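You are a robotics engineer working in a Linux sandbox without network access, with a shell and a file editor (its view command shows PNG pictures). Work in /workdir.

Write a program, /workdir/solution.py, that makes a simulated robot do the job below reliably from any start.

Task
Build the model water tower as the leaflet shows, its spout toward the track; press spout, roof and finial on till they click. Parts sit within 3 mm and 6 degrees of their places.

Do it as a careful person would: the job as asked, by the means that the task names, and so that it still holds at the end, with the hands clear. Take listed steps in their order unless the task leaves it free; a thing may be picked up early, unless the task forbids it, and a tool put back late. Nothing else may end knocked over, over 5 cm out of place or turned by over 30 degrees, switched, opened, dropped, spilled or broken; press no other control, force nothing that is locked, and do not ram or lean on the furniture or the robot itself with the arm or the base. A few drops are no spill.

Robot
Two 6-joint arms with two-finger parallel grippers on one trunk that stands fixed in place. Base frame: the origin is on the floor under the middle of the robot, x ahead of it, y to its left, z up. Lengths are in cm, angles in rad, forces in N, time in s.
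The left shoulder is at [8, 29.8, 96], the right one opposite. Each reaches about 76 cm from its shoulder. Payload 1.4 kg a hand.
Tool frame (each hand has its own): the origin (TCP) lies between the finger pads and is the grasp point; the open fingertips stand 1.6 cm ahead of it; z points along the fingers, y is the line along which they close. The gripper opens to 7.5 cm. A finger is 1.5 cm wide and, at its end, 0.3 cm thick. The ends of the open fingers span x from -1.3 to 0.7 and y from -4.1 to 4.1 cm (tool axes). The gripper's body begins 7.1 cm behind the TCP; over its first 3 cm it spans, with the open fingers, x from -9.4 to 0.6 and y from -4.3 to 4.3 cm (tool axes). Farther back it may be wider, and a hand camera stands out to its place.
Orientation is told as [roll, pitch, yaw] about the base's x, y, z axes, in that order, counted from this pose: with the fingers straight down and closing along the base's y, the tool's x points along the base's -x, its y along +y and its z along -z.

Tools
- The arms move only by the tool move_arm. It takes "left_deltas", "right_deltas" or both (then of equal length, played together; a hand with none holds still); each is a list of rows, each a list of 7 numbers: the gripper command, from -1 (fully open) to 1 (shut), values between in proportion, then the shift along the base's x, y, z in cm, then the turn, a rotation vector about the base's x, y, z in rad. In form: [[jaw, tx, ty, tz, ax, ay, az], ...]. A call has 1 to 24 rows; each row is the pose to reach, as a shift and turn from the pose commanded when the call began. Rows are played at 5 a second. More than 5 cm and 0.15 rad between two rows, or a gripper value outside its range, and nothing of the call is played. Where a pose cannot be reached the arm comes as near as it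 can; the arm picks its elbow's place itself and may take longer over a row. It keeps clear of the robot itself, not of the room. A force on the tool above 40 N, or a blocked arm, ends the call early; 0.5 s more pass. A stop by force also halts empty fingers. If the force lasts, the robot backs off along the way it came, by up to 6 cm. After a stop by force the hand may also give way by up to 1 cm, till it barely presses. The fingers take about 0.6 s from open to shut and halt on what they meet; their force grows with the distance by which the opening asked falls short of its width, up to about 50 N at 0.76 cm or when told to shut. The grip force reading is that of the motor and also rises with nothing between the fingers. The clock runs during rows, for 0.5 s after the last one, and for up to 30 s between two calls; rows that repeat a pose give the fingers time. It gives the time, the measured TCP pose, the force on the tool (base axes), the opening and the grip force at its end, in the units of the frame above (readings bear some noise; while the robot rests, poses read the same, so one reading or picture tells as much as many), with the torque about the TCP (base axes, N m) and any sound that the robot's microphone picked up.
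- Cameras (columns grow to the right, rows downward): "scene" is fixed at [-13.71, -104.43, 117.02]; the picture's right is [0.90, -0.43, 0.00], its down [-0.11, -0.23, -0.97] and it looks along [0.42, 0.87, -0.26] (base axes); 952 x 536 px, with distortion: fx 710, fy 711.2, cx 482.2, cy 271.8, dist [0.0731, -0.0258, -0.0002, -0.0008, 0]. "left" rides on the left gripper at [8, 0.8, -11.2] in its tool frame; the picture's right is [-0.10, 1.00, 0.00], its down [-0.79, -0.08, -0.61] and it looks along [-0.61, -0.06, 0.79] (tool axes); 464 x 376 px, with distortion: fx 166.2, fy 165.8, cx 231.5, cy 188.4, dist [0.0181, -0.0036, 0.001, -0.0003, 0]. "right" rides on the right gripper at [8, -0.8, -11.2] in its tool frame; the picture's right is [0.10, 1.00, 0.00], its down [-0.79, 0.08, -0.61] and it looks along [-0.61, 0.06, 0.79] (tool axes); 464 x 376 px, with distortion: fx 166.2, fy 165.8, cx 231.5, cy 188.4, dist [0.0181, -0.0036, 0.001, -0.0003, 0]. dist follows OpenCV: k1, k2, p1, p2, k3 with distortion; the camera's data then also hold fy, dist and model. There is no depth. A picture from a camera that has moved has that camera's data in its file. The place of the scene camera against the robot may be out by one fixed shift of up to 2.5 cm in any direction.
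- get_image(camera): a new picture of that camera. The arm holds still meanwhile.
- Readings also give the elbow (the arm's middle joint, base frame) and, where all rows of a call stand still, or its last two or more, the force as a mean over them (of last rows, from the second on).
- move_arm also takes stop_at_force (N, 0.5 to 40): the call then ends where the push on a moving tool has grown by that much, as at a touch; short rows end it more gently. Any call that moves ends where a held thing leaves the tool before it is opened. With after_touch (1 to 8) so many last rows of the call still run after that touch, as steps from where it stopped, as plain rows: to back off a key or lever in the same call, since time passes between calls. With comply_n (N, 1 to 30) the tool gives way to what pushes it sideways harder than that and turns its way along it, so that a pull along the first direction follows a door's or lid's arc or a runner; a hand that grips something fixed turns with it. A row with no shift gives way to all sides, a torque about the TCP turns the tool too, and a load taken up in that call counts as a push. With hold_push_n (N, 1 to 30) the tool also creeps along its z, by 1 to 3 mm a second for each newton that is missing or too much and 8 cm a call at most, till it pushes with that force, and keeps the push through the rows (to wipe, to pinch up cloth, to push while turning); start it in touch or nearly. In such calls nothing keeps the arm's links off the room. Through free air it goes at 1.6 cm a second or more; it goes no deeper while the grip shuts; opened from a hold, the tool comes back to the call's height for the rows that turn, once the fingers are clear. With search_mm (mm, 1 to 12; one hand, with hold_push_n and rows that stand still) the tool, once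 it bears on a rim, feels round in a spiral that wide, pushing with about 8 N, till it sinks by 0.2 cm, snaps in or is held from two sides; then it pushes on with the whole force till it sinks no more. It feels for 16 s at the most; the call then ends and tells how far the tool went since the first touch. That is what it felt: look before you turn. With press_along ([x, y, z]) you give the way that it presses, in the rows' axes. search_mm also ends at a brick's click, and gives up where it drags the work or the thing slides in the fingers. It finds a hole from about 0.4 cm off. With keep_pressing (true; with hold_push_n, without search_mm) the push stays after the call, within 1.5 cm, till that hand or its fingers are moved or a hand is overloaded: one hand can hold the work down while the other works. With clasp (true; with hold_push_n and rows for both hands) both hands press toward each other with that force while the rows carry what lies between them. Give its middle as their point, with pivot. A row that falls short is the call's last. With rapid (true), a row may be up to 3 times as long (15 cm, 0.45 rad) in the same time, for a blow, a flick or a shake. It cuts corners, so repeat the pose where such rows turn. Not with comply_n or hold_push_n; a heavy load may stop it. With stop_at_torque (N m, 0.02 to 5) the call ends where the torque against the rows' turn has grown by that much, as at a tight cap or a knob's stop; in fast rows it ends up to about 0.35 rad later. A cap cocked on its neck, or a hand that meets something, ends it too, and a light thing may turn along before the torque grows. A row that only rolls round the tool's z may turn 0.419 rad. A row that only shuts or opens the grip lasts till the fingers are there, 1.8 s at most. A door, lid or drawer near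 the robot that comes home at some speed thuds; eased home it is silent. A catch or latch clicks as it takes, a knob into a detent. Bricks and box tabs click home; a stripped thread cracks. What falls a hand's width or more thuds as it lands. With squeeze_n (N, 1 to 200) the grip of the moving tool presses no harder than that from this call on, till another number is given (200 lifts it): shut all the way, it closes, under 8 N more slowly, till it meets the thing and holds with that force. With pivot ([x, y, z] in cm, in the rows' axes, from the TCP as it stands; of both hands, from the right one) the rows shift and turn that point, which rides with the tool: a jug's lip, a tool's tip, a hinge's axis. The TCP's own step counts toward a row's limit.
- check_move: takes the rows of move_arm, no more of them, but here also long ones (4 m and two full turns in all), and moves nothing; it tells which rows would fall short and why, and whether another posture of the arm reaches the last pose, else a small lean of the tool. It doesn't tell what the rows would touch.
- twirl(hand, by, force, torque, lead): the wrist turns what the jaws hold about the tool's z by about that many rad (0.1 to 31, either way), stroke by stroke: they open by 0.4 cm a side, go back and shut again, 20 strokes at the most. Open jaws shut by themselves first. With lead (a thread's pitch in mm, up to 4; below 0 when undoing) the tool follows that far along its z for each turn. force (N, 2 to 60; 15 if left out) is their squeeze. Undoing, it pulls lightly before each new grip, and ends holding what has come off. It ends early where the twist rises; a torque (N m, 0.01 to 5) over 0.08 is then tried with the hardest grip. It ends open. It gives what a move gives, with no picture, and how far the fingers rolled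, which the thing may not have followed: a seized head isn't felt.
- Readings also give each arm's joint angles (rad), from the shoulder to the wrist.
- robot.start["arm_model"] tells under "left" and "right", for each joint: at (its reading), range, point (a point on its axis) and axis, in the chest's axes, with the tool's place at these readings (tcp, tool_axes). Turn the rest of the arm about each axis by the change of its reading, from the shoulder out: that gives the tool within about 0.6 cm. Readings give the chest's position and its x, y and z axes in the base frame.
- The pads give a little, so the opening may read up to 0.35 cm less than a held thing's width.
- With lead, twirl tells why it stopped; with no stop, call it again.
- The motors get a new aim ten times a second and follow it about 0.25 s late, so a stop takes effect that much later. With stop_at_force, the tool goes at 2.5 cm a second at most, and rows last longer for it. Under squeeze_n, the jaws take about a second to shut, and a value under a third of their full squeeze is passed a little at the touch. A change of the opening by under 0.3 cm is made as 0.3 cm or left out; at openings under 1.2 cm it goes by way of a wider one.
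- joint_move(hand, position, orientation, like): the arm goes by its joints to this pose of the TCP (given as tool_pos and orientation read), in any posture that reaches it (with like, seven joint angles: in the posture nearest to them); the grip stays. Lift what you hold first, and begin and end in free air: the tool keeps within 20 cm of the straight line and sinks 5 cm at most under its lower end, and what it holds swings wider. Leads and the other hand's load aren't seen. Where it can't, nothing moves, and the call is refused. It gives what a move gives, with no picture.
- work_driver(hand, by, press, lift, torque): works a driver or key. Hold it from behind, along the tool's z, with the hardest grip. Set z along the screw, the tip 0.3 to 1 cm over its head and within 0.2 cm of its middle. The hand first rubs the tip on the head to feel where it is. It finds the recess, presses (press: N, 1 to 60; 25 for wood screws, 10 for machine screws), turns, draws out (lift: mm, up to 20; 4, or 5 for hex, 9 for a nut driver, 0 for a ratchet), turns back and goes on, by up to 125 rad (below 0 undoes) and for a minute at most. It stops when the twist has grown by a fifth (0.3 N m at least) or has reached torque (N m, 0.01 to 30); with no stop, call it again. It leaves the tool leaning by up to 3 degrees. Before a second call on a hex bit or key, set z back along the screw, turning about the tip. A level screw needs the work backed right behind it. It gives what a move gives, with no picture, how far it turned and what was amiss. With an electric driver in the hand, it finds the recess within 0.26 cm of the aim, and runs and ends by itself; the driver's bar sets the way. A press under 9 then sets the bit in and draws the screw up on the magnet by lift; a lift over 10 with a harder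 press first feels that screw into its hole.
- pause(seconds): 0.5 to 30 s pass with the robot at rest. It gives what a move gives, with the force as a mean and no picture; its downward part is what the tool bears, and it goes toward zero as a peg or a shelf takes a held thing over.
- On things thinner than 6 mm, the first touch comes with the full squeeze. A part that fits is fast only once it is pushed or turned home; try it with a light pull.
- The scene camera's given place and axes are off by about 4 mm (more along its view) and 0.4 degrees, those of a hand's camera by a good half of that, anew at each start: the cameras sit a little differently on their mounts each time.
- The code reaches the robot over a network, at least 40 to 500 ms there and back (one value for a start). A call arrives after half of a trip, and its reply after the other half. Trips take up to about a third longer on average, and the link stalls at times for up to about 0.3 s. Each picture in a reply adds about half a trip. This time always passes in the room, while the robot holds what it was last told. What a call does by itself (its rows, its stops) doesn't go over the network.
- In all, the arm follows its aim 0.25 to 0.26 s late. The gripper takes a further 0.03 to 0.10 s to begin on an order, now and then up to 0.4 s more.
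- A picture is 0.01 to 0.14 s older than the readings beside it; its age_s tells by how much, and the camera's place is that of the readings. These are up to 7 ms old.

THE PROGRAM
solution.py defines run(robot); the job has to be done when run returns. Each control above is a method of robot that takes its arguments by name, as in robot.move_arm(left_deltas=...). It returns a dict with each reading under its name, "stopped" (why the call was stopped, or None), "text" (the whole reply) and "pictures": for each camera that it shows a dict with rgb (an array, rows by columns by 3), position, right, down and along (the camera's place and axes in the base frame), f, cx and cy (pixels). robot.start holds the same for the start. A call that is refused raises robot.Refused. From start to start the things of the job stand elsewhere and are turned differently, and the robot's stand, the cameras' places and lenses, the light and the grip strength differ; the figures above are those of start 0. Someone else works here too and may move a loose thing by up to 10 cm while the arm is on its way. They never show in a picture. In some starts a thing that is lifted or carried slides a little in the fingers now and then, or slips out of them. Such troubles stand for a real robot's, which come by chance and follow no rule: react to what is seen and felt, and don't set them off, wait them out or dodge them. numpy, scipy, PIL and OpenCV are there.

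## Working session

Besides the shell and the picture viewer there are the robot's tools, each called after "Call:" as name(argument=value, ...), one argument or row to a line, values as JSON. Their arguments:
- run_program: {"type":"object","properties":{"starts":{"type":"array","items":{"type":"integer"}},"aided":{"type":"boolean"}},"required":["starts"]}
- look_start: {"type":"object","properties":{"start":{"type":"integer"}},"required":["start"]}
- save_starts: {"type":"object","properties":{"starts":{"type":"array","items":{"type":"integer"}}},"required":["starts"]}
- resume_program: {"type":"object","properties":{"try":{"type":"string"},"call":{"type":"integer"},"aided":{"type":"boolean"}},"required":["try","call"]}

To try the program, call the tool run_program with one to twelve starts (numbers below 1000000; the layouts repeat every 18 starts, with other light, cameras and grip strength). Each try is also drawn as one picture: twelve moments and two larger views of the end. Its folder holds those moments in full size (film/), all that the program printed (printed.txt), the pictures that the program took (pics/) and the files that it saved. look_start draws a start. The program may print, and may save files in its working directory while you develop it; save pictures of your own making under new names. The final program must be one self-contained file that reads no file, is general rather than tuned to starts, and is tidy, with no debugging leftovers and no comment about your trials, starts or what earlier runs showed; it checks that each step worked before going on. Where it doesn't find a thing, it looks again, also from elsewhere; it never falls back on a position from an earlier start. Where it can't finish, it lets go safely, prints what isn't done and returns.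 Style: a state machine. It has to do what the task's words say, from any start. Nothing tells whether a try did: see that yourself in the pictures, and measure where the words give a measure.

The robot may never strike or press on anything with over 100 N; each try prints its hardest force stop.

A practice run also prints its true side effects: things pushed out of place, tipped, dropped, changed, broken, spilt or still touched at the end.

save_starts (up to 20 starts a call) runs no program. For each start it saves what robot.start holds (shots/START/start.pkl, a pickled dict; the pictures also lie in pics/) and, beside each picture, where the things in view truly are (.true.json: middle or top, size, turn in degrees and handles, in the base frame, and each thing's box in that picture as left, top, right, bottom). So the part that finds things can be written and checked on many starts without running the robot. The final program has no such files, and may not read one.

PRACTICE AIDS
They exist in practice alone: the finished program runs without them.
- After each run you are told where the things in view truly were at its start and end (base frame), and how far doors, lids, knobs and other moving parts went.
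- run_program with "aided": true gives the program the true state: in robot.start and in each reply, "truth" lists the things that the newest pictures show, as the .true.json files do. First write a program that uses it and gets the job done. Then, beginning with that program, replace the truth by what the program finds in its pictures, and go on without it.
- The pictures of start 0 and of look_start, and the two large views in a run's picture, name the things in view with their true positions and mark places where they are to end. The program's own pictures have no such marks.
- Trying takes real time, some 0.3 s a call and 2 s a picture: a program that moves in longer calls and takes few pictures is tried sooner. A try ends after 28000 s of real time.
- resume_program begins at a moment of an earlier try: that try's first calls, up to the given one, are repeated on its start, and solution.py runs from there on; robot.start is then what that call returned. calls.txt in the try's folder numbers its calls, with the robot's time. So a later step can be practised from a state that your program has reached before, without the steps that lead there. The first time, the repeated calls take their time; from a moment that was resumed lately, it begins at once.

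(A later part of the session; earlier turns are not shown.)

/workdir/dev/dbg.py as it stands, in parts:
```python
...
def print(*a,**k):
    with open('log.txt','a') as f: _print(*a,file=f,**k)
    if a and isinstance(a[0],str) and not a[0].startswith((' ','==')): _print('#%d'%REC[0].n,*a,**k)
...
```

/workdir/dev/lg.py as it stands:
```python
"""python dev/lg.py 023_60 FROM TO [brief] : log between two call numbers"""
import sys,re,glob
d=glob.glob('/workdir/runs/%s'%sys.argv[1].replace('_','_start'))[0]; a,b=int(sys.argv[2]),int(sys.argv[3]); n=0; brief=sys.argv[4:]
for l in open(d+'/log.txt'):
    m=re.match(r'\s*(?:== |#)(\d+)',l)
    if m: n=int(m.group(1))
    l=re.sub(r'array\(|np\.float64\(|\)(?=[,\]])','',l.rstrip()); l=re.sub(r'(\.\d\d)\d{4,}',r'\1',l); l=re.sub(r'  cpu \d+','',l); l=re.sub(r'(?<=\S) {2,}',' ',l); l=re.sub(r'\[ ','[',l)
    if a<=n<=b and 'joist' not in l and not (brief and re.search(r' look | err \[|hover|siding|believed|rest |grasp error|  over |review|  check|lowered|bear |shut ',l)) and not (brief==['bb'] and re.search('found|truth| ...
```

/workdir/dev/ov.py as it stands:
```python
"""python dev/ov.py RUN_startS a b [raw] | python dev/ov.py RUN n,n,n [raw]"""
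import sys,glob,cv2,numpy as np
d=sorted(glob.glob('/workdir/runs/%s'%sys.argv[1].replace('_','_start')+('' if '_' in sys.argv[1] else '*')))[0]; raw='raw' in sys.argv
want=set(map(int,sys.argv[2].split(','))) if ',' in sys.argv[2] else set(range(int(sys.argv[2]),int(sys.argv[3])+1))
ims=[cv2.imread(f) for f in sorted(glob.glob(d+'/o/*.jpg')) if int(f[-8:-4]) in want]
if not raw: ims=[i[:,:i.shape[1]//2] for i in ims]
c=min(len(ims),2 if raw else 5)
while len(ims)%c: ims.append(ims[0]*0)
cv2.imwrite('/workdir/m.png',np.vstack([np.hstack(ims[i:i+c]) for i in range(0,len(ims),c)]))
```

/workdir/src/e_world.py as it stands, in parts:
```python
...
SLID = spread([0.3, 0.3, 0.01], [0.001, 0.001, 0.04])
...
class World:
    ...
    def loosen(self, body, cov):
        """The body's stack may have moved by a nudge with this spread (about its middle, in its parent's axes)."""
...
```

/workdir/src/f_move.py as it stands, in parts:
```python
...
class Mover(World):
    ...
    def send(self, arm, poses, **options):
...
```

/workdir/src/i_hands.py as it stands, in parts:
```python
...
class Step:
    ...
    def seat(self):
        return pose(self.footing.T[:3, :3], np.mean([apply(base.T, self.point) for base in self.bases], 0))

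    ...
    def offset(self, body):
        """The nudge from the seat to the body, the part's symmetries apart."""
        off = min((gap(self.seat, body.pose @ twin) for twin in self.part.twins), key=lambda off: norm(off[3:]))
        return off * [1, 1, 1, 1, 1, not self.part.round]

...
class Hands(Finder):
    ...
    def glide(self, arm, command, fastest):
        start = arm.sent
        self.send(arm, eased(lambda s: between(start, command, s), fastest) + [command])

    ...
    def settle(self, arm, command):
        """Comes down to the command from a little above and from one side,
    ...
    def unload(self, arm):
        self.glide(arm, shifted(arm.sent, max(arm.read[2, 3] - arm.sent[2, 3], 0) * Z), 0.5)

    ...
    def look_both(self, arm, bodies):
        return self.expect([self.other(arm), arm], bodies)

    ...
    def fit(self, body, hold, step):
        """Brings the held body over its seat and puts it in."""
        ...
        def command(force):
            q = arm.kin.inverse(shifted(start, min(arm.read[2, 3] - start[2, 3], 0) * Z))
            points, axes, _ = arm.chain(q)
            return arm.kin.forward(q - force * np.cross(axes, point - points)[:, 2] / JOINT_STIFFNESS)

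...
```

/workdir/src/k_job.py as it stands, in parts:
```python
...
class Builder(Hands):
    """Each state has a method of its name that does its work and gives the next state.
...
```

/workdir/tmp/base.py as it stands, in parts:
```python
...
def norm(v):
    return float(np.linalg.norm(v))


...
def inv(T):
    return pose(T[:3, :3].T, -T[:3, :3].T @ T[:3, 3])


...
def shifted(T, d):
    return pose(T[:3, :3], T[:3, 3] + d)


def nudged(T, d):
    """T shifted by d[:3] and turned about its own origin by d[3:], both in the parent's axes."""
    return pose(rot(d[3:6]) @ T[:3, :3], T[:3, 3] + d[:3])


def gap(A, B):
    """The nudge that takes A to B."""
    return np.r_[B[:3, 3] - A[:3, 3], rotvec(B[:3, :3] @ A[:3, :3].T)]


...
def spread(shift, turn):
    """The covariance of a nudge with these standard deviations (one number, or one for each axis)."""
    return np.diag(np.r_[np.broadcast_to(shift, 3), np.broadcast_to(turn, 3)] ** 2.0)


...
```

```bash
cd /workdir; cat src/c_view.py
```

```text
from b_shape import *
from scipy.spatial.distance import cdist

# ----------------------------------------------------------------------------
# Pictures, and the fit of a shape's edges to them
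# ----------------------------------------------------------------------------
TABLE_Z = 72.0
TABLE_GREY = np.array([150.0, 150.0, 150.0])


def lookup(image, uv, how=cv2.INTER_LINEAR):
    flat = uv.reshape(-1, 2).astype(np.float32)
    grid = np.pad(flat, ((0, -len(flat) % 256 or 256), (0, 0))).reshape(-1, 256, 2)
    out = cv2.remap(image, grid, None, how, borderMode=cv2.BORDER_REPLICATE)
    return out.reshape((-1,) + image.shape[2:])[:len(flat)].reshape(uv.shape[:-1] + image.shape[2:])


class View:
    """One picture with its lens. T is the camera's pose; its axes are right, down and along."""

    def __init__(self, picture):
        self.rgb = np.asarray(picture["rgb"], np.float32)[..., :3]
        self.size = np.array(self.rgb.shape[1::-1])
        self.focal = np.array([picture["f"], picture.get("fy", picture["f"])], float)
        self.middle = np.array([picture["cx"], picture["cy"]], float) - 0.45
        self.dist = np.array(picture.get("dist", np.zeros(5)), float)
        u, _, vt = np.linalg.svd(np.column_stack([picture[k] for k in ("right", "down", "along")]))
        self.T = pose(u @ vt, picture["position"])
        self.smooth = cv2.GaussianBlur(self.rgb, (0, 0), 0.5)
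        self.du = cv2.Scharr(self.smooth, -1, 1, 0) / 32
        self.dv = cv2.Scharr(self.smooth, -1, 0, 1) / 32
        self.grain = max(0.35, 1.1 * float(np.median(np.abs(self.du.mean(2)))))

    def bend(self, xy):
        k1, k2, p1, p2, k3 = self.dist
        x, y = xy[..., 0], xy[..., 1]
        r2 = np.minimum(x * x + y * y, 5.0)
        k = 1 + r2 * (k1 + r2 * (k2 + r2 * k3))
        return np.stack([x * k + 2 * p1 * x * y + p2 * (r2 + 2 * x * x),
                         y * k + 2 * p2 * x * y + p1 * (r2 + 2 * y * y)], -1)

    def project(self, points):
        c = (points - self.T[:3, 3]) @ self.T[:3, :3]
        depth = np.maximum(c[..., 2:], 0.05)
        return self.bend(np.clip(c[..., :2] / depth, -9, 9)) * self.focal + self.middle

    def rays(self, uv):
        goal = (np.asarray(uv, float) - self.middle) / self.focal
        xy = goal.copy()
        for _ in range(4):
            xy += goal - self.bend(xy)
        return unit(np.concatenate([xy, np.ones(xy.shape[:-1] + (1,))], -1)) @ self.T[:3, :3].T

    def on_level(self, uv, z):
        rays = self.rays(uv)
        return self.T[:3, 3] + rays * ((z - self.T[2, 3]) / np.minimum(rays[..., 2:], -1e-3))

    def inside(self, uv, border=3):
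        return ((uv > border) & (uv < self.size - 1 - border)).all(-1)

    def pixel_rates(self, points, normals):
        """How many pixels each point's picture moves along its 2-D normal for a shift of 1 cm."""
        uv = self.project(points)
        return np.stack([((self.project(points + 0.01 * a) - uv) * normals).sum(-1) for a in (X, Y, Z)], -1) / 0.01


def cast_scene(scene, eye, rays):
    """The first hit of each ray among (shape, pose) pairs, the table or the walls."""
    down = rays[:, 2] < -0.25
    depth = np.where(down, (TABLE_Z - 0.6 - eye[2]) / np.minimum(rays[:, 2], -0.25), 500.0)
    colour = np.where(down[:, None], TABLE_GREY, np.nan)
    normal = np.tile(Z, (len(rays), 1))
    for shape, T in scene:
        d, c, n = shape.cast(T, eye, rays)
        first = d < depth
        depth[first], colour[first], normal[first] = d[first], c[first], n[first]
    return depth, colour, normal


def shaded(colour, normal):
    return colour * (0.5 + 0.5 * np.maximum(normal[:, 2:], -0.3))


class Edges:
    """The edges of a shape that a view should show, with the step in colour expected across each.
    Their weights are low for creases that hardly show and where an edge of the background could pass for them,
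    and are shared among edges that crowd in the picture."""

    def __init__(self, view, shape, T, scene=(), blockers=()):
        eye = view.T[:3, 3]
        local, tangents, weights = shape.outline(apply(inv(T), eye))
        points = apply(T, local)
        uv = view.project(points)
        along = (view.project(points + 0.02 * tangents @ T[:3, :3].T) - uv) / 0.02
        reach = np.linalg.norm(points - eye, axis=1)
        keep = view.inside(uv) & (np.linalg.norm(along, axis=1) > 0.2 * view.focal[0] / reach)
        keep &= (reach > 2.5) & (weights > 0)
        rays, slack = unit(points - eye), 0.06 + 0.004 * reach
        keep[keep] = shape.cast(T, eye, rays[keep])[0] > (reach - slack)[keep]
        for other, place in scene:
            keep[keep] = other.cast(place, eye, rays[keep])[0] > (reach - slack - 0.1)[keep]
        for other, place, grow in blockers:
            keep[keep] = other.cast(place, eye, rays[keep], grow)[0] > (reach - slack - 1.6 * grow)[keep]
        normals = unit(along[keep] @ [[0, 1], [-1, 0]])
        everything = [(shape, T)] + list(scene) + [b[:2] for b in blockers]
        sides = np.vstack([uv[keep] + 0.7 * normals, uv[keep] - 0.7 * normals])
        depth, colour, facing = cast_scene(everything, eye, view.rays(sides))
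        n = len(normals)
        lit = shaded(colour, facing)
        step, level = lit[:n] - lit[n:], (lit[:n] + lit[n:]).mean(1) / 2
        same = (colour[:n] == colour[n:]).all(1)
        crease = (facing[:n] * facing[n:]).sum(1) < 0.8
        real = ~same | crease | (np.abs(depth[:n] - depth[n:]) > 1.0)
        strength = np.nan_to_num(np.linalg.norm(step, axis=1) / (1.73 * level), nan=0.2)
        self.sure = (np.clip((strength - 0.2) / 0.25, 0, 1) * np.where(same, 0.8, 1.0))[real]
        self.bold = np.minimum(0.2 + 2 * strength, 1)[real]
        self.step = unit(np.nan_to_num(step))[real]
        hue = np.nan_to_num(unit(colour[:n]) - unit(colour[n:]))[real]
        self.hue = unit(hue) * np.clip(np.linalg.norm(hue, axis=1, keepdims=True) / 0.12 - 0.3, 0, 1)
        self.view, self.local, self.uv, self.normals = view, local[keep][real], uv[keep][real], normals[real]
        faint = np.clip((level / 120) ** 2, 0.15, 1) * (0.15 + 1.2 * np.minimum(strength, 0.3))
        behind = shaded(*cast_scene(scene, eye, view.rays(uv[keep] + [[[2.5]], [[-2.5]]] * normals).reshape(-1, 3))[1:])
        rival = np.nan_to_num(behind[:n] - behind[n:])[real]
        rival = np.maximum((rival * self.step).sum(1), (1 - self.sure) * np.linalg.norm(rival, axis=1))
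        rival *= ~same[real] / (np.linalg.norm(np.nan_to_num(step[real], nan=40), axis=1) + 15)
        weights = (weights[keep] * np.where(same, faint, 1.0))[real] / (1 + (rival / 0.4) ** 4)
        self.weights = weights ** 2 / (np.exp(-0.5 * cdist(self.uv, self.uv, "sqeuclidean")) @ weights)

    def rates(self, T, about):
        """How many pixels each edge moves along its normal for a nudge of the pose T about a point."""
        points = apply(T, self.local)
        rates = self.view.pixel_rates(points, self.normals)
        return np.hstack([rates, np.cross(points - about, rates)])

    def bias(self, T, about, warp=0.0):
        """The covariance of such a nudge that remains however many edges are found: they are found with a bias,
        which tells most in depth. warp is an angle by which the view as a whole may be off."""
        points = apply(T, self.local)
        middle, size = points.mean(0), 2 * math.sqrt(self.uv.var(0).sum()) + 0.1
        ray = middle - self.view.T[:3, 3]
        cov = spread(0.09 * norm(ray) / self.view.focal[0], 0.25 / size) + spread(warp * norm(ray), warp)
        cov[:3, :3] += np.outer(ray, ray) * (0.3 / size) ** 2
        return carry(about - middle) @ cov @ carry(about - middle).T

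    def promise(self, T, about):
        """The information on such a nudge that the edges are likely to give."""
        if len(self.uv) < 8:
            return np.zeros((6, 6))
        rates = self.rates(T, about)
        info = (rates.T * self.weights * self.bold) @ rates * 3
        return np.linalg.solve(np.eye(6) + info @ self.bias(T, about), info)

    def response(self, uv):
        """How much the picture looks like each edge at the pixels uv (edge by candidate by 2), in grey levels."""
        view, n = self.view, self.normals[:, None]
        du, dv = lookup(view.du, uv, cv2.INTER_CUBIC), lookup(view.dv, uv, cv2.INTER_CUBIC)
        across = du * n[..., :1] + dv * n[..., 1:]
        askew = np.linalg.norm(dv * n[..., :1] - du * n[..., 1:], axis=-1)
        size = np.linalg.norm(across, axis=-1)
        signed = (across * self.step[:, None]).sum(-1)
        tone = unit(lookup(view.smooth, uv))
        tint = ((across - tone * (across * tone).sum(-1, keepdims=True)) * self.hue[:, None]).sum(-1)
        sure = self.sure[:, None]
        value = sure * np.maximum(signed, 0.15 * size) + (1 - sure) * size + 1.5 * tint
        return np.maximum(value, 0) * size ** 2 / (size ** 2 + 2 * askew ** 2 + 1e-6) / 1.73

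    def peaks(self, T, span):
        """The response's summits along each edge's normal, at half pixels within the span:
        their offsets (to a fraction of a pixel) and how clear each is (0 to 1)."""
        offsets = np.arange(-span - 0.5, span + 0.6, 0.5)
        where = self.view.project(apply(T, self.local))[:, None] + offsets[:, None] * self.normals[:, None]
        response = self.response(where) * self.view.inside(where, 1)
        left, mid, right = response[:, :-2], response[:, 1:-1], response[:, 2:]
        top = (mid >= left) & (mid > right)
        fine = offsets[1:-1] + 0.25 * (left - right) / np.minimum(left + right - 2 * mid, -1e-6) * top
        clear = mid ** 2 / (mid ** 2 + (3.0 * self.view.grain + 1.0) ** 2)
        return fine, top * clear * (mid / (response.max(1, keepdims=True) + 1e-6)) ** 0.25


def search_pose(outlines, T, cov, rng, tries=1500):
    """The pose within the spread cov at which the edges of these views agree best with their pictures,
    found by sampling and narrowing."""
    root = np.linalg.cholesky(cov + 1e-12 * np.eye(6))
    rates = np.vstack([edges.rates(T, T[:3, 3]) for edges in outlines]) @ root
    blur = float(np.percentile(np.linalg.norm(rates, axis=1), 80)) if len(rates) > 7 else 0
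    if blur < 0.7:
        return T
    span = min(30, math.ceil(3 * blur + 2))
    clear = np.vstack([edges.peaks(T, span)[1] for edges in outlines]).astype(np.float32)
    weights = np.concatenate([edges.weights for edges in outlines])
    pick = np.argsort(-weights * rng.uniform(0.3, 1, len(weights)))[:250]
    clear, rates, weights = clear[pick], rates[pick], weights[pick] / weights[pick].sum()
    rows, best = np.arange(len(pick))[:, None], rng.normal(size=(tries, 6)) * 1.2
    best[0] = 0
    width = max(0.7, blur / 4)
    while True:
        reach = int(4 * width) + 1
        kernel = np.exp(-0.5 * (np.arange(-reach, reach + 1) / (2 * width)) ** 2)
        padded = np.pad(clear, ((0, 0), (reach, reach)))
        table = np.max([k * padded[:, i:i + clear.shape[1]] for i, k in enumerate(kernel)], axis=0)
        table = np.pad(table - table.mean(1, keepdims=True), ((0, 0), (1, 1)))
        step = np.linalg.cholesky(np.linalg.inv(np.eye(6) * 2 + (rates.T * weights) @ rates * 3 / width ** 2))
        for _ in range(3):
            index = np.clip(np.rint((rates @ best.T + span) * 2).astype(int) + 1, 0, table.shape[1] - 1)
            score = weights @ table[rows, index] - 0.004 * (best ** 2).sum(1)
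            elite = best[np.argsort(-score)[:tries // 12]]
            best = np.vstack([elite] + [elite + rng.normal(size=elite.shape) @ step.T for _ in range(7)])
        if width <= 0.7:
            return nudged(T, root @ best[0])
        width = max(0.7, width / 1.8)


class Fit:
    """A shape's pose fitted to one view, given the pose prior with the spread cov.
    A hint is a pose and a spread about it, to which the search is confined.

    info and pull give the picture's own evidence about a nudge d of T: 0.5 d' info d - pull' d is its cost.
    count is the weight of the edges in sight, match the share of it that was found,
    surprise the squared distance of T from the prior in standard deviations.
    """

    def __init__(self, view, shape, prior, cov, scene, blockers, rng, hint=None):
        self.T, self.match, self.count, self.surprise = hint[0] if hint else prior, 0.0, 0.0, 0.0
        edges = Edges(view, shape, self.T, scene, blockers)
        hold = np.linalg.inv(cov + 1e-12 * np.eye(6))
        self.T = search_pose([edges], self.T, np.linalg.inv(hold + np.linalg.inv(hint[1])) if hint else cov, rng)
        for widths in ((1.5, 1.0), (0.8, 0.6, 0.5, 0.5)):
            if len(edges.uv) and np.abs(view.project(apply(self.T, edges.local)) - edges.uv).max() > 0.7:
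                edges = Edges(view, shape, self.T, scene, blockers)
            if len(edges.uv) < 8:
                return
            (fine, clear), rates = edges.peaks(self.T, 3.5), edges.rates(self.T, self.T[:3, 3])
            rows, d, away = np.arange(len(fine)), np.zeros(6), gap(prior, self.T)
            for width in np.repeat(widths, 2):
                trust = clear / (1 + ((fine - (rates @ d)[:, None]) / width) ** 2 / 2) ** 2
                chosen = trust.argmax(1)
                found, w = fine[rows, chosen], trust[rows, chosen] * edges.weights / 0.4 ** 2
                self.info = (rates.T * w) @ rates
                d = np.linalg.solve(self.info + hold, rates.T @ (w * found) - hold @ away)
            self.T, self.pull = nudged(self.T, d), rates.T @ (w * (found - rates @ d))
        self.edges, self.trust = edges, trust[rows, chosen]
        self.count = float(edges.weights.sum())
        self.match = float(edges.weights @ self.trust) / self.count / shape.clarity
        self.surprise = float(gap(prior, self.T) @ hold @ gap(prior, self.T))

    @property
    def good(self):
        return self.count > 6 and self.match > 0.4 and self.surprise < 40

    @property
    def worth(self):
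        """How much the picture speaks for the fit, beyond what edges are met by chance."""
        return self.count * (self.match - 0.3) - 0.25 * self.surprise


def overall(fits):
    """The share of the edges in sight that all these fits found."""
    return sum(fit.count * fit.match for fit in fits) / (sum(fit.count for fit in fits) + 1e-6)
```

```bash
cd /workdir/dev; cat > exp3.py <<'EOF'

class Enough(Exception): pass
def experiment(w):
    step,body,hold=w.step,w.body,w.hold; arm=hold.arm; rec=arm.robot
    def peck(arm,step,free): raise Enough
    w.peck=peck
    try: w.fit(body,hold,step)
    except Enough: pass
    R=step.seat[:3,:3]
    def tool(d,h): return shifted(step.seat,R@np.r_[d,0]+(step.mouth+h)*Z)@hold.twin@inv(body.T)
    sag=gap(w.command(arm,arm.tool),arm.sent); T0=body.T
    for i,d in enumerate(OFFS):
        w.settle(arm,nudged(w.command(arm,tool(d,0.25)),sag))
        w.look_both(arm,step.bases+[body])
        t=min(rec.all[body.name],key=lambda t:norm(t[0]-body.centre)); f=rec.all['footing'][0]
        o=step.offset(body); hover=arm.sent; free=o[2]-step.mouth
        line='d %s at %s |'%(np.array(d),(o[:3]@R).round(2))
        def at_(x,y,over): return shifted(hover,np.r_[x,y,-free-over])
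        w.glide(arm,at_(0,0,OVER),0.4); line+=' %.2f'%step.offset(body)[2]
        for r in RADII:
            if step.offset(body)[2]<step.mouth-OVER+0.08: break
            w.send(arm,[at_(r*math.cos(a),r*math.sin(a),OVER) for a in np.arange(9)*np.pi/4]+[at_(0,0,OVER)]); line+=' r %.2f'%step.offset(body)[2]
        w.glide(arm,at_(0,0,0.7),0.4); line+=' | %.2f'%step.offset(body)[2]
        if step.offset(body)[2]<step.mouth-0.35:
            w.glide(arm,at_(0,0,step.mouth+0.3),0.4); o=step.offset(body); line+=' home %s %s'%((o[:3]@R).round(2),arm.force)+' IN'*(o[2]<0.25)
        print(line,' hand',gap(T0,body.T)[3:].round(2),'true',t[1]-f[1],t[2],f[0][:2])
        w.unload(arm); w.glide(arm,shifted(hover,0.2*Z),0.4); w.loosen(body,spread(0.02,0.01)); w.loosen(w.footing,SLID/20)
    raise KeyboardInterrupt
OVER=0.35; RADII=(0.15,0.27)
OFFS=[(0.2*x,0.2*y) for x,y in [(0,0),(1,0),(-1,0),(0,1),(0,-1),(1,1),(-1,-1),(1,-1),(-1,1),(1,0),(-1,0),(0,1),(0,-1),(1.5,0),(-1.5,0),(0,1.5),(0,-1.5)]]
Builder.on_fit=experiment
EOF
cd ..; python dev/build.py 029_start12@135 exp=exp3; python -c "import solution"
```

```text
(no output)
```

Call:
resume_program(
  try="029_start12",
  call=135,
  aided=true,
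)

```text
start 12: the program crashed; ended at 236 s after 32 calls; force stops 0; side effects: tower bent0 is still touched; picture: runs/032_start12/film.png
truly, at the start (base frame, cm): water tower footing middle [54.5, -4.8, 73.0], turned -82.0 degrees; frost casing middle [41.3, -32.1, 76.1], turned -21.0 degrees; trestle bent middle [36.6, -23.0, 76.6], turned -93.0 degrees; trestle bent middle [46.6, -23.5, 76.6], turned -93.0 degrees; tank platform middle [31.0, 31.5, 73.7], turned 33.0 degrees; water tank middle [52.8, 25.0, 75.1], turned 58.0 degrees; tower ladder middle [46.1, -33.5, 79.2], turned -93.0 degrees; water spout middle [45.4, 24.1, 73.2], turned 75.0 degrees; tank roof middle [51.7, 12.9, 74.3], turned -107.0 degrees; roof finial middle [41.6, 17.5, 73.2], turned 109.0 degrees; trestle parts rack middle [41.4, -27.7, 72.8], turned -93.0 degrees; tank parts rack middle [42.5, 21.0, 72.8], turned -90.0 degrees
truly, at the end (base frame, cm): water tower footing middle [54.5, -4.8, 73.0], turned -82.0 degrees; frost casing middle [56.3, -4.6, 76.7], turned 10.0 degrees; trestle bent middle [58.4, -4.3, 77.0], turned -83.0 degrees; trestle bent middle [54.3, -4.9, 77.0], turned -82.0 degrees; tank platform middle [31.0, 31.5, 73.7], turned 33.0 degrees; water tank middle [52.8, 25.0, 75.1], turned 58.0 degrees; tower ladder middle [46.1, -33.5, 79.2], turned -93.0 degrees; water spout middle [45.4, 24.1, 73.2], turned 75.0 degrees; tank roof middle [51.7, 12.9, 74.3], turned -107.0 degrees; roof finial middle [41.6, 17.5, 73.2], turned 109.0 degrees; water tower leaflet middle [77.8, 3.7, 85.3], turned -90.0 degrees; tank parts rack middle [42.5, 21.0, 72.8], turned -90.0 degrees; trestle parts rack middle [41.4, -27.7, 72.8], turned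 -93.0 degrees
#159 d [0. 0.] at [-0.02 -0.13  0.91] | 0.79 r 0.73 r 0.77 | 0.65  hand [0. 0. 0.] true 0.0 0 [54.5 -4.8]
#167 fit: can't multiply sequence by non-int of type 'numpy.bool'
#167 CRASH Traceback (most recent call last):
  File "solution.py", line 2473, in build
    state = getattr(self, "on_" + state.name.lower())()
  File "solution.py", line 2910, in experiment
    w.glide(arm,at_(0,0,step.mouth+0.3),0.4); o=step.offset(body); line+=' home %s %s'%((o[:3]@R).round(2),arm.force)+' IN'*(o[2]<0.25)
                                                                                                                      ~~~~~^^~~~~~~~~~~
TypeError: can't multiply sequence by non-int of type 'numpy.bool'

Traceback (most recent call last):
  File "solution.py", line 2884, in run
    try: w.build(state)
         ~~~~~~~^^^^^^^
  File "solution.py", line 2471, in build
    self.entering(state)  #DBG
    ~~~~~~~~~~~~~^^^^^^^
  File "solution.py", line 2860, in entering
    with open('ck%04d.pkl'%rec.n,'wb') as f: Pk(f).dump((self,state.name if state.name!='RECOVER' else 'SURVEY'))
                                             ~~~~~~~~~~^^^^^^^^^^^^^^^^^^^^^^^^^^^^^^^^^^^^^^^^^^^^^^^^^^^^^^^^^^
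AttributeError: Can't get local object 'experiment.<locals>.peck'
```

```bash
cd /workdir; sed -i "s/' IN'\*(o\[2\]<0.25)/' IN'*int(o[2]<0.25)/" dev/exp3.py; python dev/build.py 029_start12@135 exp=exp3; python -c "import solution"
```

```text
(no output)
```

Call:
resume_program(
  try="029_start12",
  call=135,
  aided=true,
)

```text
start 12: the program ran to its end; ended at 438 s after 184 calls; force stops 0; side effects: tower bent0 is still touched; picture: runs/033_start12/film.png
truly, at the start (base frame, cm): water tower footing middle [54.5, -4.8, 73.0], turned -82.0 degrees; frost casing middle [41.3, -32.1, 76.1], turned -21.0 degrees; trestle bent middle [36.6, -23.0, 76.6], turned -93.0 degrees; trestle bent middle [46.6, -23.5, 76.6], turned -93.0 degrees; tank platform middle [31.0, 31.5, 73.7], turned 33.0 degrees; water tank middle [52.8, 25.0, 75.1], turned 58.0 degrees; tower ladder middle [46.1, -33.5, 79.2], turned -93.0 degrees; water spout middle [45.4, 24.1, 73.2], turned 75.0 degrees; tank roof middle [51.7, 12.9, 74.3], turned -107.0 degrees; roof finial middle [41.6, 17.5, 73.2], turned 109.0 degrees; trestle parts rack middle [41.4, -27.7, 72.8], turned -93.0 degrees; tank parts rack middle [42.5, 21.0, 72.8], turned -90.0 degrees
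truly, at the end (base frame, cm): water tower footing middle [54.6, -4.8, 73.0], turned -82.0 degrees; frost casing middle [56.4, -4.6, 76.7], turned 10.0 degrees; trestle bent middle [58.2, -4.4, 78.1], turned -83.0 degrees; trestle bent middle [54.3, -4.9, 77.0], turned -82.0 degrees; tank platform middle [31.0, 31.5, 73.7], turned 33.0 degrees; water tank middle [52.8, 25.0, 75.1], turned 58.0 degrees; tower ladder middle [46.1, -33.5, 79.2], turned -93.0 degrees; water spout middle [45.4, 24.1, 73.2], turned 75.0 degrees; tank roof middle [51.7, 12.9, 74.3], turned -107.0 degrees; roof finial middle [41.6, 17.5, 73.2], turned 109.0 degrees; water tower leaflet middle [77.8, 3.7, 85.3], turned -90.0 degrees; tank parts rack middle [42.5, 21.0, 72.8], turned -90.0 degrees; trestle parts rack middle [41.4, -27.7, 72.8], turned -93.0 degrees
#171 d [0. 0.] at [-0.03  0.17  1.14] | 0.73 r 0.80 r 0.85 | 0.69  hand [ 0. -0.  0.] true 0.0 1 [54.5 -4.8]
#180 d [0.2 0. ] at [0.22 0.09 1.22] | 0.79 r 0.79 r 0.82 | 0.72  hand [ 0. -0.  0.] true 0.0 1 [54.5 -4.8]
#189 d [-0.2  0. ] at [-0.16 -0.09  1.18] | 0.75 r 0.76 r 0.77 | 0.70  hand [-0.    0.01  0.  ] true 0.0 0 [54.6 -4.8]
#198 d [0.  0.2] at [0.07 0.23 1.11] | 0.78 r 0.78 r 0.80 | 0.72  hand [0.   0.02 0.01] true 0.0 1 [54.6 -4.8]
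#207 d [ 0.  -0.2] at [ 0.1  -0.26  0.89] | 0.75 r 0.63 r 0.82 | 0.69  hand [0.01 0.02 0.01] true 0.0 0 [54.6 -4.8]
#216 d [0.2 0.2] at [0.19 0.22 1.08] | 0.75 r 0.79 r 0.80 | 0.69  hand [0.01 0.02 0.01] true 0.0 1 [54.6 -4.8]
#226 d [-0.2 -0.2] at [-0.19 -0.29  0.95] | 0.77 r 0.80 r 0.51 | 0.23 home [-0.26 -0.11 -0.04] [-0.5 -0.4  1.8] IN  hand [-0.    0.03 -0.  ] true 0.0 1 [54.6 -4.8]
#235 d [ 0.2 -0.2] at [ 0.2  -0.05  1.13] | 0.76 r 0.79 r 0.81 | 0.67  hand [0.   0.02 0.  ] true -1.0 1 [54.6 -4.8]
#244 d [-0.2  0.2] at [-0.2   0.18  1.17] | 0.71 r 0.81 r 0.80 | 0.75  hand [0.   0.03 0.01] true 0.0 1 [54.6 -4.8]
#253 d [0.2 0. ] at [0.31 0.02 1.01] | 0.79 r 0.80 r 0.86 | 0.75  hand [0.01 0.04 0.01] true 0.0 1 [54.6 -4.8]
#262 d [-0.2  0. ] at [-0.17  0.12  1.14] | 0.75 r 0.74 r 0.74 | 0.67  hand [0.01 0.04 0.01] true 1.0 1 [54.6 -4.8]
#271 d [0.  0.2] at [0.1  0.22 1.02] | 0.76 r 0.81 r 0.85 | 0.73  hand [0.01 0.05 0.01] true 1.0 0 [54.6 -4.8]
#280 d [ 0.  -0.2] at [ 0.07 -0.24  0.96] | 0.71 r 0.57 r 0.75 | 0.66  hand [-0.    0.06 -0.01] true 1.0 1 [54.6 -4.8]
#289 d [0.3 0. ] at [0.29 0.22 1.25] | 0.76 r 0.81 r 0.77 | 0.69  hand [0.   0.06 0.  ] true -1.0 1 [54.6 -4.8]
#298 d [-0.3  0. ] at [-0.3  -0.09  0.96] | 0.77 r 0.78 r 0.75 | 0.66  hand [-0.02  0.07 -0.02] true 0.0 0 [54.6 -4.8]
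#307 d [0.  0.3] at [0.02 0.47 1.13] | 0.76 r 0.78 r 0.82 | 0.72  hand [-0.01  0.08 -0.01] true -2.0 0 [54.6 -4.8]
#317 d [ 0.  -0.3] at [-0.02 -0.32  1.19] | 0.82 r 0.76 r 0.52 | 0.27 home [-0.2  -0.12  0.08] [3.7 2.7 4.1] IN  hand [-0.02  0.08 -0.02] true -1.0 1 [54.6 -4.8]
#319 stopped for the test
```

```bash
cd /workdir; python dev/lg.py 029_12 579 640 | cut -c1-150 | head -70; python dev/lg.py 029_14 853 915 | grep -v " look " | cut -c1-130; python dev/ov.py 029_12 595,596,597,598,640,641,642,735,736,737
```

```text
   #579 look l tan[0.92/47] foo[0.66/85] roof[0.53/66]
         roof err [0.14 -0.06 -0.04] y-25 t0
== 579 PLAN roof
   plan [('left', [51.1, 12.8, 76.5], [0.46, -0.48, -0.75], 5.75, None, ('left', [55.5, -4.8, 86.8], [0.68, -0.08, -0.72], 5.75, 7.45] 0.34
== 579 FIT roof
   #582 look l foo[0.87/69] tre[0.87/20] tank[0.70/110] roof[0.63/65]
         ('roof', 1, 4.8, 67, 0.55, 0.63, 0, 'TAKEN') roof err [0.44 -0.08 -0.04] y16 t3
   #585 look r foo[0.75/122 s12] tre[0.85/51] tank[0.66/86] roof[0.65/23 s10]
   #586 look l foo[0.78/96] tre[0.74/29] tank[0.68/118] roof[0.55/66]
         roof err [0.23 -0.01 -0.01] y17 t1
   #588 look r foo[0.73/121] tre[0.83/51] tank[0.67/76] roof[0.83/20]
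   #589 look l foo[0.84/97] tre[0.68/28] tank[0.65/87] roof[0.57/67]
         ('tank', 1, 9.5, 159, 0.62, 0.66, 0.1, 'TAKEN') roof err [0.17 0.05 0.01] y17 t2
   #591 look r foo[0.74/121] tre[0.85/52] tank[0.66/67] roof[0.74/18]
   #592 look l foo[0.83/97] tre[0.77/24] tank[0.64/82] roof[0.55/67]
         roof err [0.13 0.03 -0.03] y17 t2
   #594 look r foo[0.74/121] tre[0.83/52] tank[0.76/56] roof[0.75/17]
   #595 look l foo[0.80/98] tre[0.70/23] tank[0.64/79] roof[0.56/67]
         roof err [0.1 0.01 -0.06] y17 t3
  hover [0. 0. 0.] [-0.037 -0.078 1.012 -0.001 0.002 -0. ]
   #597 look r foo[0.76/121] tre[0.84/52] tank[0.74/49] roof[0.71/16]
   #598 look l foo[0.83/98] tre[0.68/24] tank[0.66/57] roof[0.55/65]
         roof err [0.16 0.14 -0.02] y17 t3
  hover [0. 0. 0.] [0.008 0.042 0.848 0.002 0.013 0. ]
     over 0.15 sunk -0.09 [0.3 -0.3 0.9]
     over 0.4 sunk 0.13 [0.1 -0.1 1.4]
     over 0.7 sunk 0.31 [2.4 -2.4 2. ]
     home sunk 0.34 [2.6 -2.4 4.7] 88.04 []
   #604 look r foo[0.76/121] tre[0.86/52] tank[0.67/61] roof[0.67/17]
   #605 look l foo[0.81/90] tre[0.73/21] tank[0.68/82] roof[0.58/67]
         roof err [0.12 0.01 -0. ] y17 t3
  hover [-0.044 0.041 0. ] [0.044 -0.105 1.169 -0.002 0.006 0. ]
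   #607 look r foo[0.74/122] tre[0.85/52] tank[0.74/47] roof[0.68/14]
   #608 look l foo[0.80/101] tre[0.68/23] tank[0.62/53] roof[0.51/59]
         roof err [0.17 0.08 0.02] y17 t3
  hover [-0.044 0.041 0. ] [-0.118 0.059 0.69 0.002 0.017 0. ]
     over 0.15 sunk 0.13 [-5.4 4.6 -1.1]
     over 0.4 sunk 0.17 [-2. 3.2 -0.5]
     over 0.7 sunk 0.35 [1. -0.7 2.1]
     home sunk 0.35 [0.7 -0.4 4.9] 88.06 [88.04]
   #613 TRUE MOVE platform [56.1 -4.6 81.1] [55.6 -4.6 81. ] -82.0 0
   #614 look r foo[0.75/123] tre[0.82/52] tank[0.72/57] roof[0.74/15]
   #615 look l foo[0.82/94] tre[0.70/19] tank[0.70/73] roof[0.56/66]
         roof err [0.09 0.06 -0.01] y18 t4
  hover [0.007 -0.085 0.017] [-0.077 0.03 0.958 0.003 0.006 0. ]
   #617 look r foo[0.75/123] tre[0.84/52] tank[0.71/57] roof[0.67/16]
   #618 look l foo[0.79/88] tre[0.80/17] tank[0.67/73] roof[0.52/66]
         roof err [0.13 0. -0.09] y18 t4
  hover [0.007 -0.085 0.017] [0.066 -0.141 0.989 0. 0. 0. ]
   #620 look r foo[0.74/123] tre[0.83/52] tank[0.77/47] roof[0.81/10]
   #621 look l foo[0.80/97] tre[0.74/19] tank[0.64/55] roof[0.43/65]
         roof err [0.19 0.09 -0.04] y18 t4
  hover [0.007 -0.085 0.017] [-0.097 -0.059 0.828 0.002 0.014 0. ]
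   #623 look r foo[0.76/123] tre[0.84/52] tank[0.70/55] roof[0.60/15]
   #624 look l foo[0.80/83] tre[0.71/13] tank[0.68/72] roof[0.52/67]
         roof err [0.15 0.06 -0.09] y18 t5
  hover [0.007 -0.085 0.017] [0.096 -0.194 0.986 -0.002 -0.005 0. ]
   #626 look r foo[0.75/123] tre[0.82/52] tank[0.72/53] roof[0.69/15]
   #627 look l foo[0.82/89] tre[0.70/15] tank[0.70/71] roof[0.55/66]
         roof err [0.18 0.05 -0.03] y18 t4
  hover [0.007 -0.085 0.017] [0.021 -0.003 0.95 0.001 -0.002 0. ]
     over 0.15 sunk 0.01 [-0.3 -0.2 1.3]
     over 0.4 sunk 0.22 [-0.7 -0.7 1. ]
     over 0.7 sunk 0.30 [1.7 -2.1 2.1]
     home sunk 0.35 [-6.1 5.6 3.6] 88.06 [88.04, 88.06]
   #632 TRUE MOVE platform [56.2 -4.6 81.1] [55.6 -4.6 81. ] -82.0 0
   #632 TRUE MOVE tank [56.9 -4.5 83.5] [56.4 -4.5 83.5] 32.0 0
   #632 TRUE MOVE spout [51.5 -5.2 82.6] [51. -5.2 82.6] -85.0 0
   #634 look r foo[0.76/126] tre[0.85/50] tank[0.70/77] roof[0.80/22]
   #635 look l foo[0.84/75] tre[0.81/15] tank[0.62/90] roof[0.51/65]
         finial err [-0.36 0.33 -0.02] y64 t91
== 853 PLAN finial
   plan [('right', [31.4, 5.7, 76.1], [0.04, 0.07, -1. ], 1.18, None, ('right', [50.9, 4.3, 89.1], [1. , -0.06, 0.04], 1.18, 2.88]
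== 853 FIT finial
         finial err [0.12 0.05 0.05] y-129 t1
         ('tank rack', 1, 5.1, 23, 0.78, 0.85, 0.44, 'TAKEN') finial err [0.14 0.11 0.15] y-129 t0
         finial err [0.1 0.08 0.14] y-129 t1
         finial err [0.22 -0.02 0.11] y-128 t0
         finial err [0.19 -0.01 0.14] y-128 t1
  hover [0. 0. 0.] [-0.043 0.021 0.666 0.001 -0.002 0. ]
     over 0.15 sunk -0.17 [-1.8 -0.9 2.4]
     over 0.4 sunk -0.14 [-1.6 -0.9 3.1]
     over 0.7 sunk -0.11 [-3.1 -1.1 4. ]
         finial err [0.19 -0.04 0.11] y-128 t1
  hover [-0.044 0.041 0. ] [-0.042 0.084 0.635 -0.001 -0. -0. ]
     over 0.15 sunk -0.16 [-0.9 -1.6 2.2]
     over 0.4 sunk -0.14 [0. -0.6 2.4]
     over 0.7 sunk -0.12 [-2. -0.9 3.9]
         finial err [0.18 0.01 0.14] y-125 t1
  hover [0.007 -0.085 0.062] [-0.054 -0.083 0.774 -0.009 0.001 0. ]
     over 0.15 sunk -0.20 [-1.6 -0.3 1.7]
     over 0.4 sunk -0.17 [-2. -0.8 2.2]
     over 0.7 sunk -0.11 [-2. -1.8 3.9]
         finial err [0.19 0.16 0.13] y-128 t1
         finial err [0.13 0.17 0.07] y-128 t1
         finial err [0.27 -0.11 0.12] y-128 t1
         finial err [0.26 0.01 0.11] y-128 t1
  hover [0. 0. 0.] [-0.09 0.013 0.644 0.002 0.004 0. ]
         finial err [0.24 0.03 0.07] y-128 t1
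  hover [0. 0. 0.] [-0.002 0.026 0.604 -0.006 -0.002 0. ]
     over 0.15 sunk -0.17 [-1. -0.9 1.6]
     over 0.4 sunk -0.13 [-1.3 -1. 2.7]
     over 0.7 sunk -0.05 [-1.4 -1.3 2.9]
         finial err [0.24 -0.06 0.15] y-131 t1
  hover [0.063 0.082 -0.062] [0.005 0.154 0.689 0.002 -0.004 -0. ]
         finial err [0.17 -0.01 0.14] y-131 t1
  hover [0.063 0.082 -0.062] [0.032 0.097 0.676 0.001 -0.003 -0. ]
     over 0.15 sunk -0.08 [-1.6 -2.4 2.1]
     over 0.4 sunk 0.22 [0.1 1.3 -0.1]
     over 0.7 sunk 0.38 [-1.7 -1.2 2. ]
     home sunk 0.38 [-0.6 -0.9 1.2] 88.53 [88.99, 89.01, 88.96, 88.9]
== 913 RELEASE finial
```

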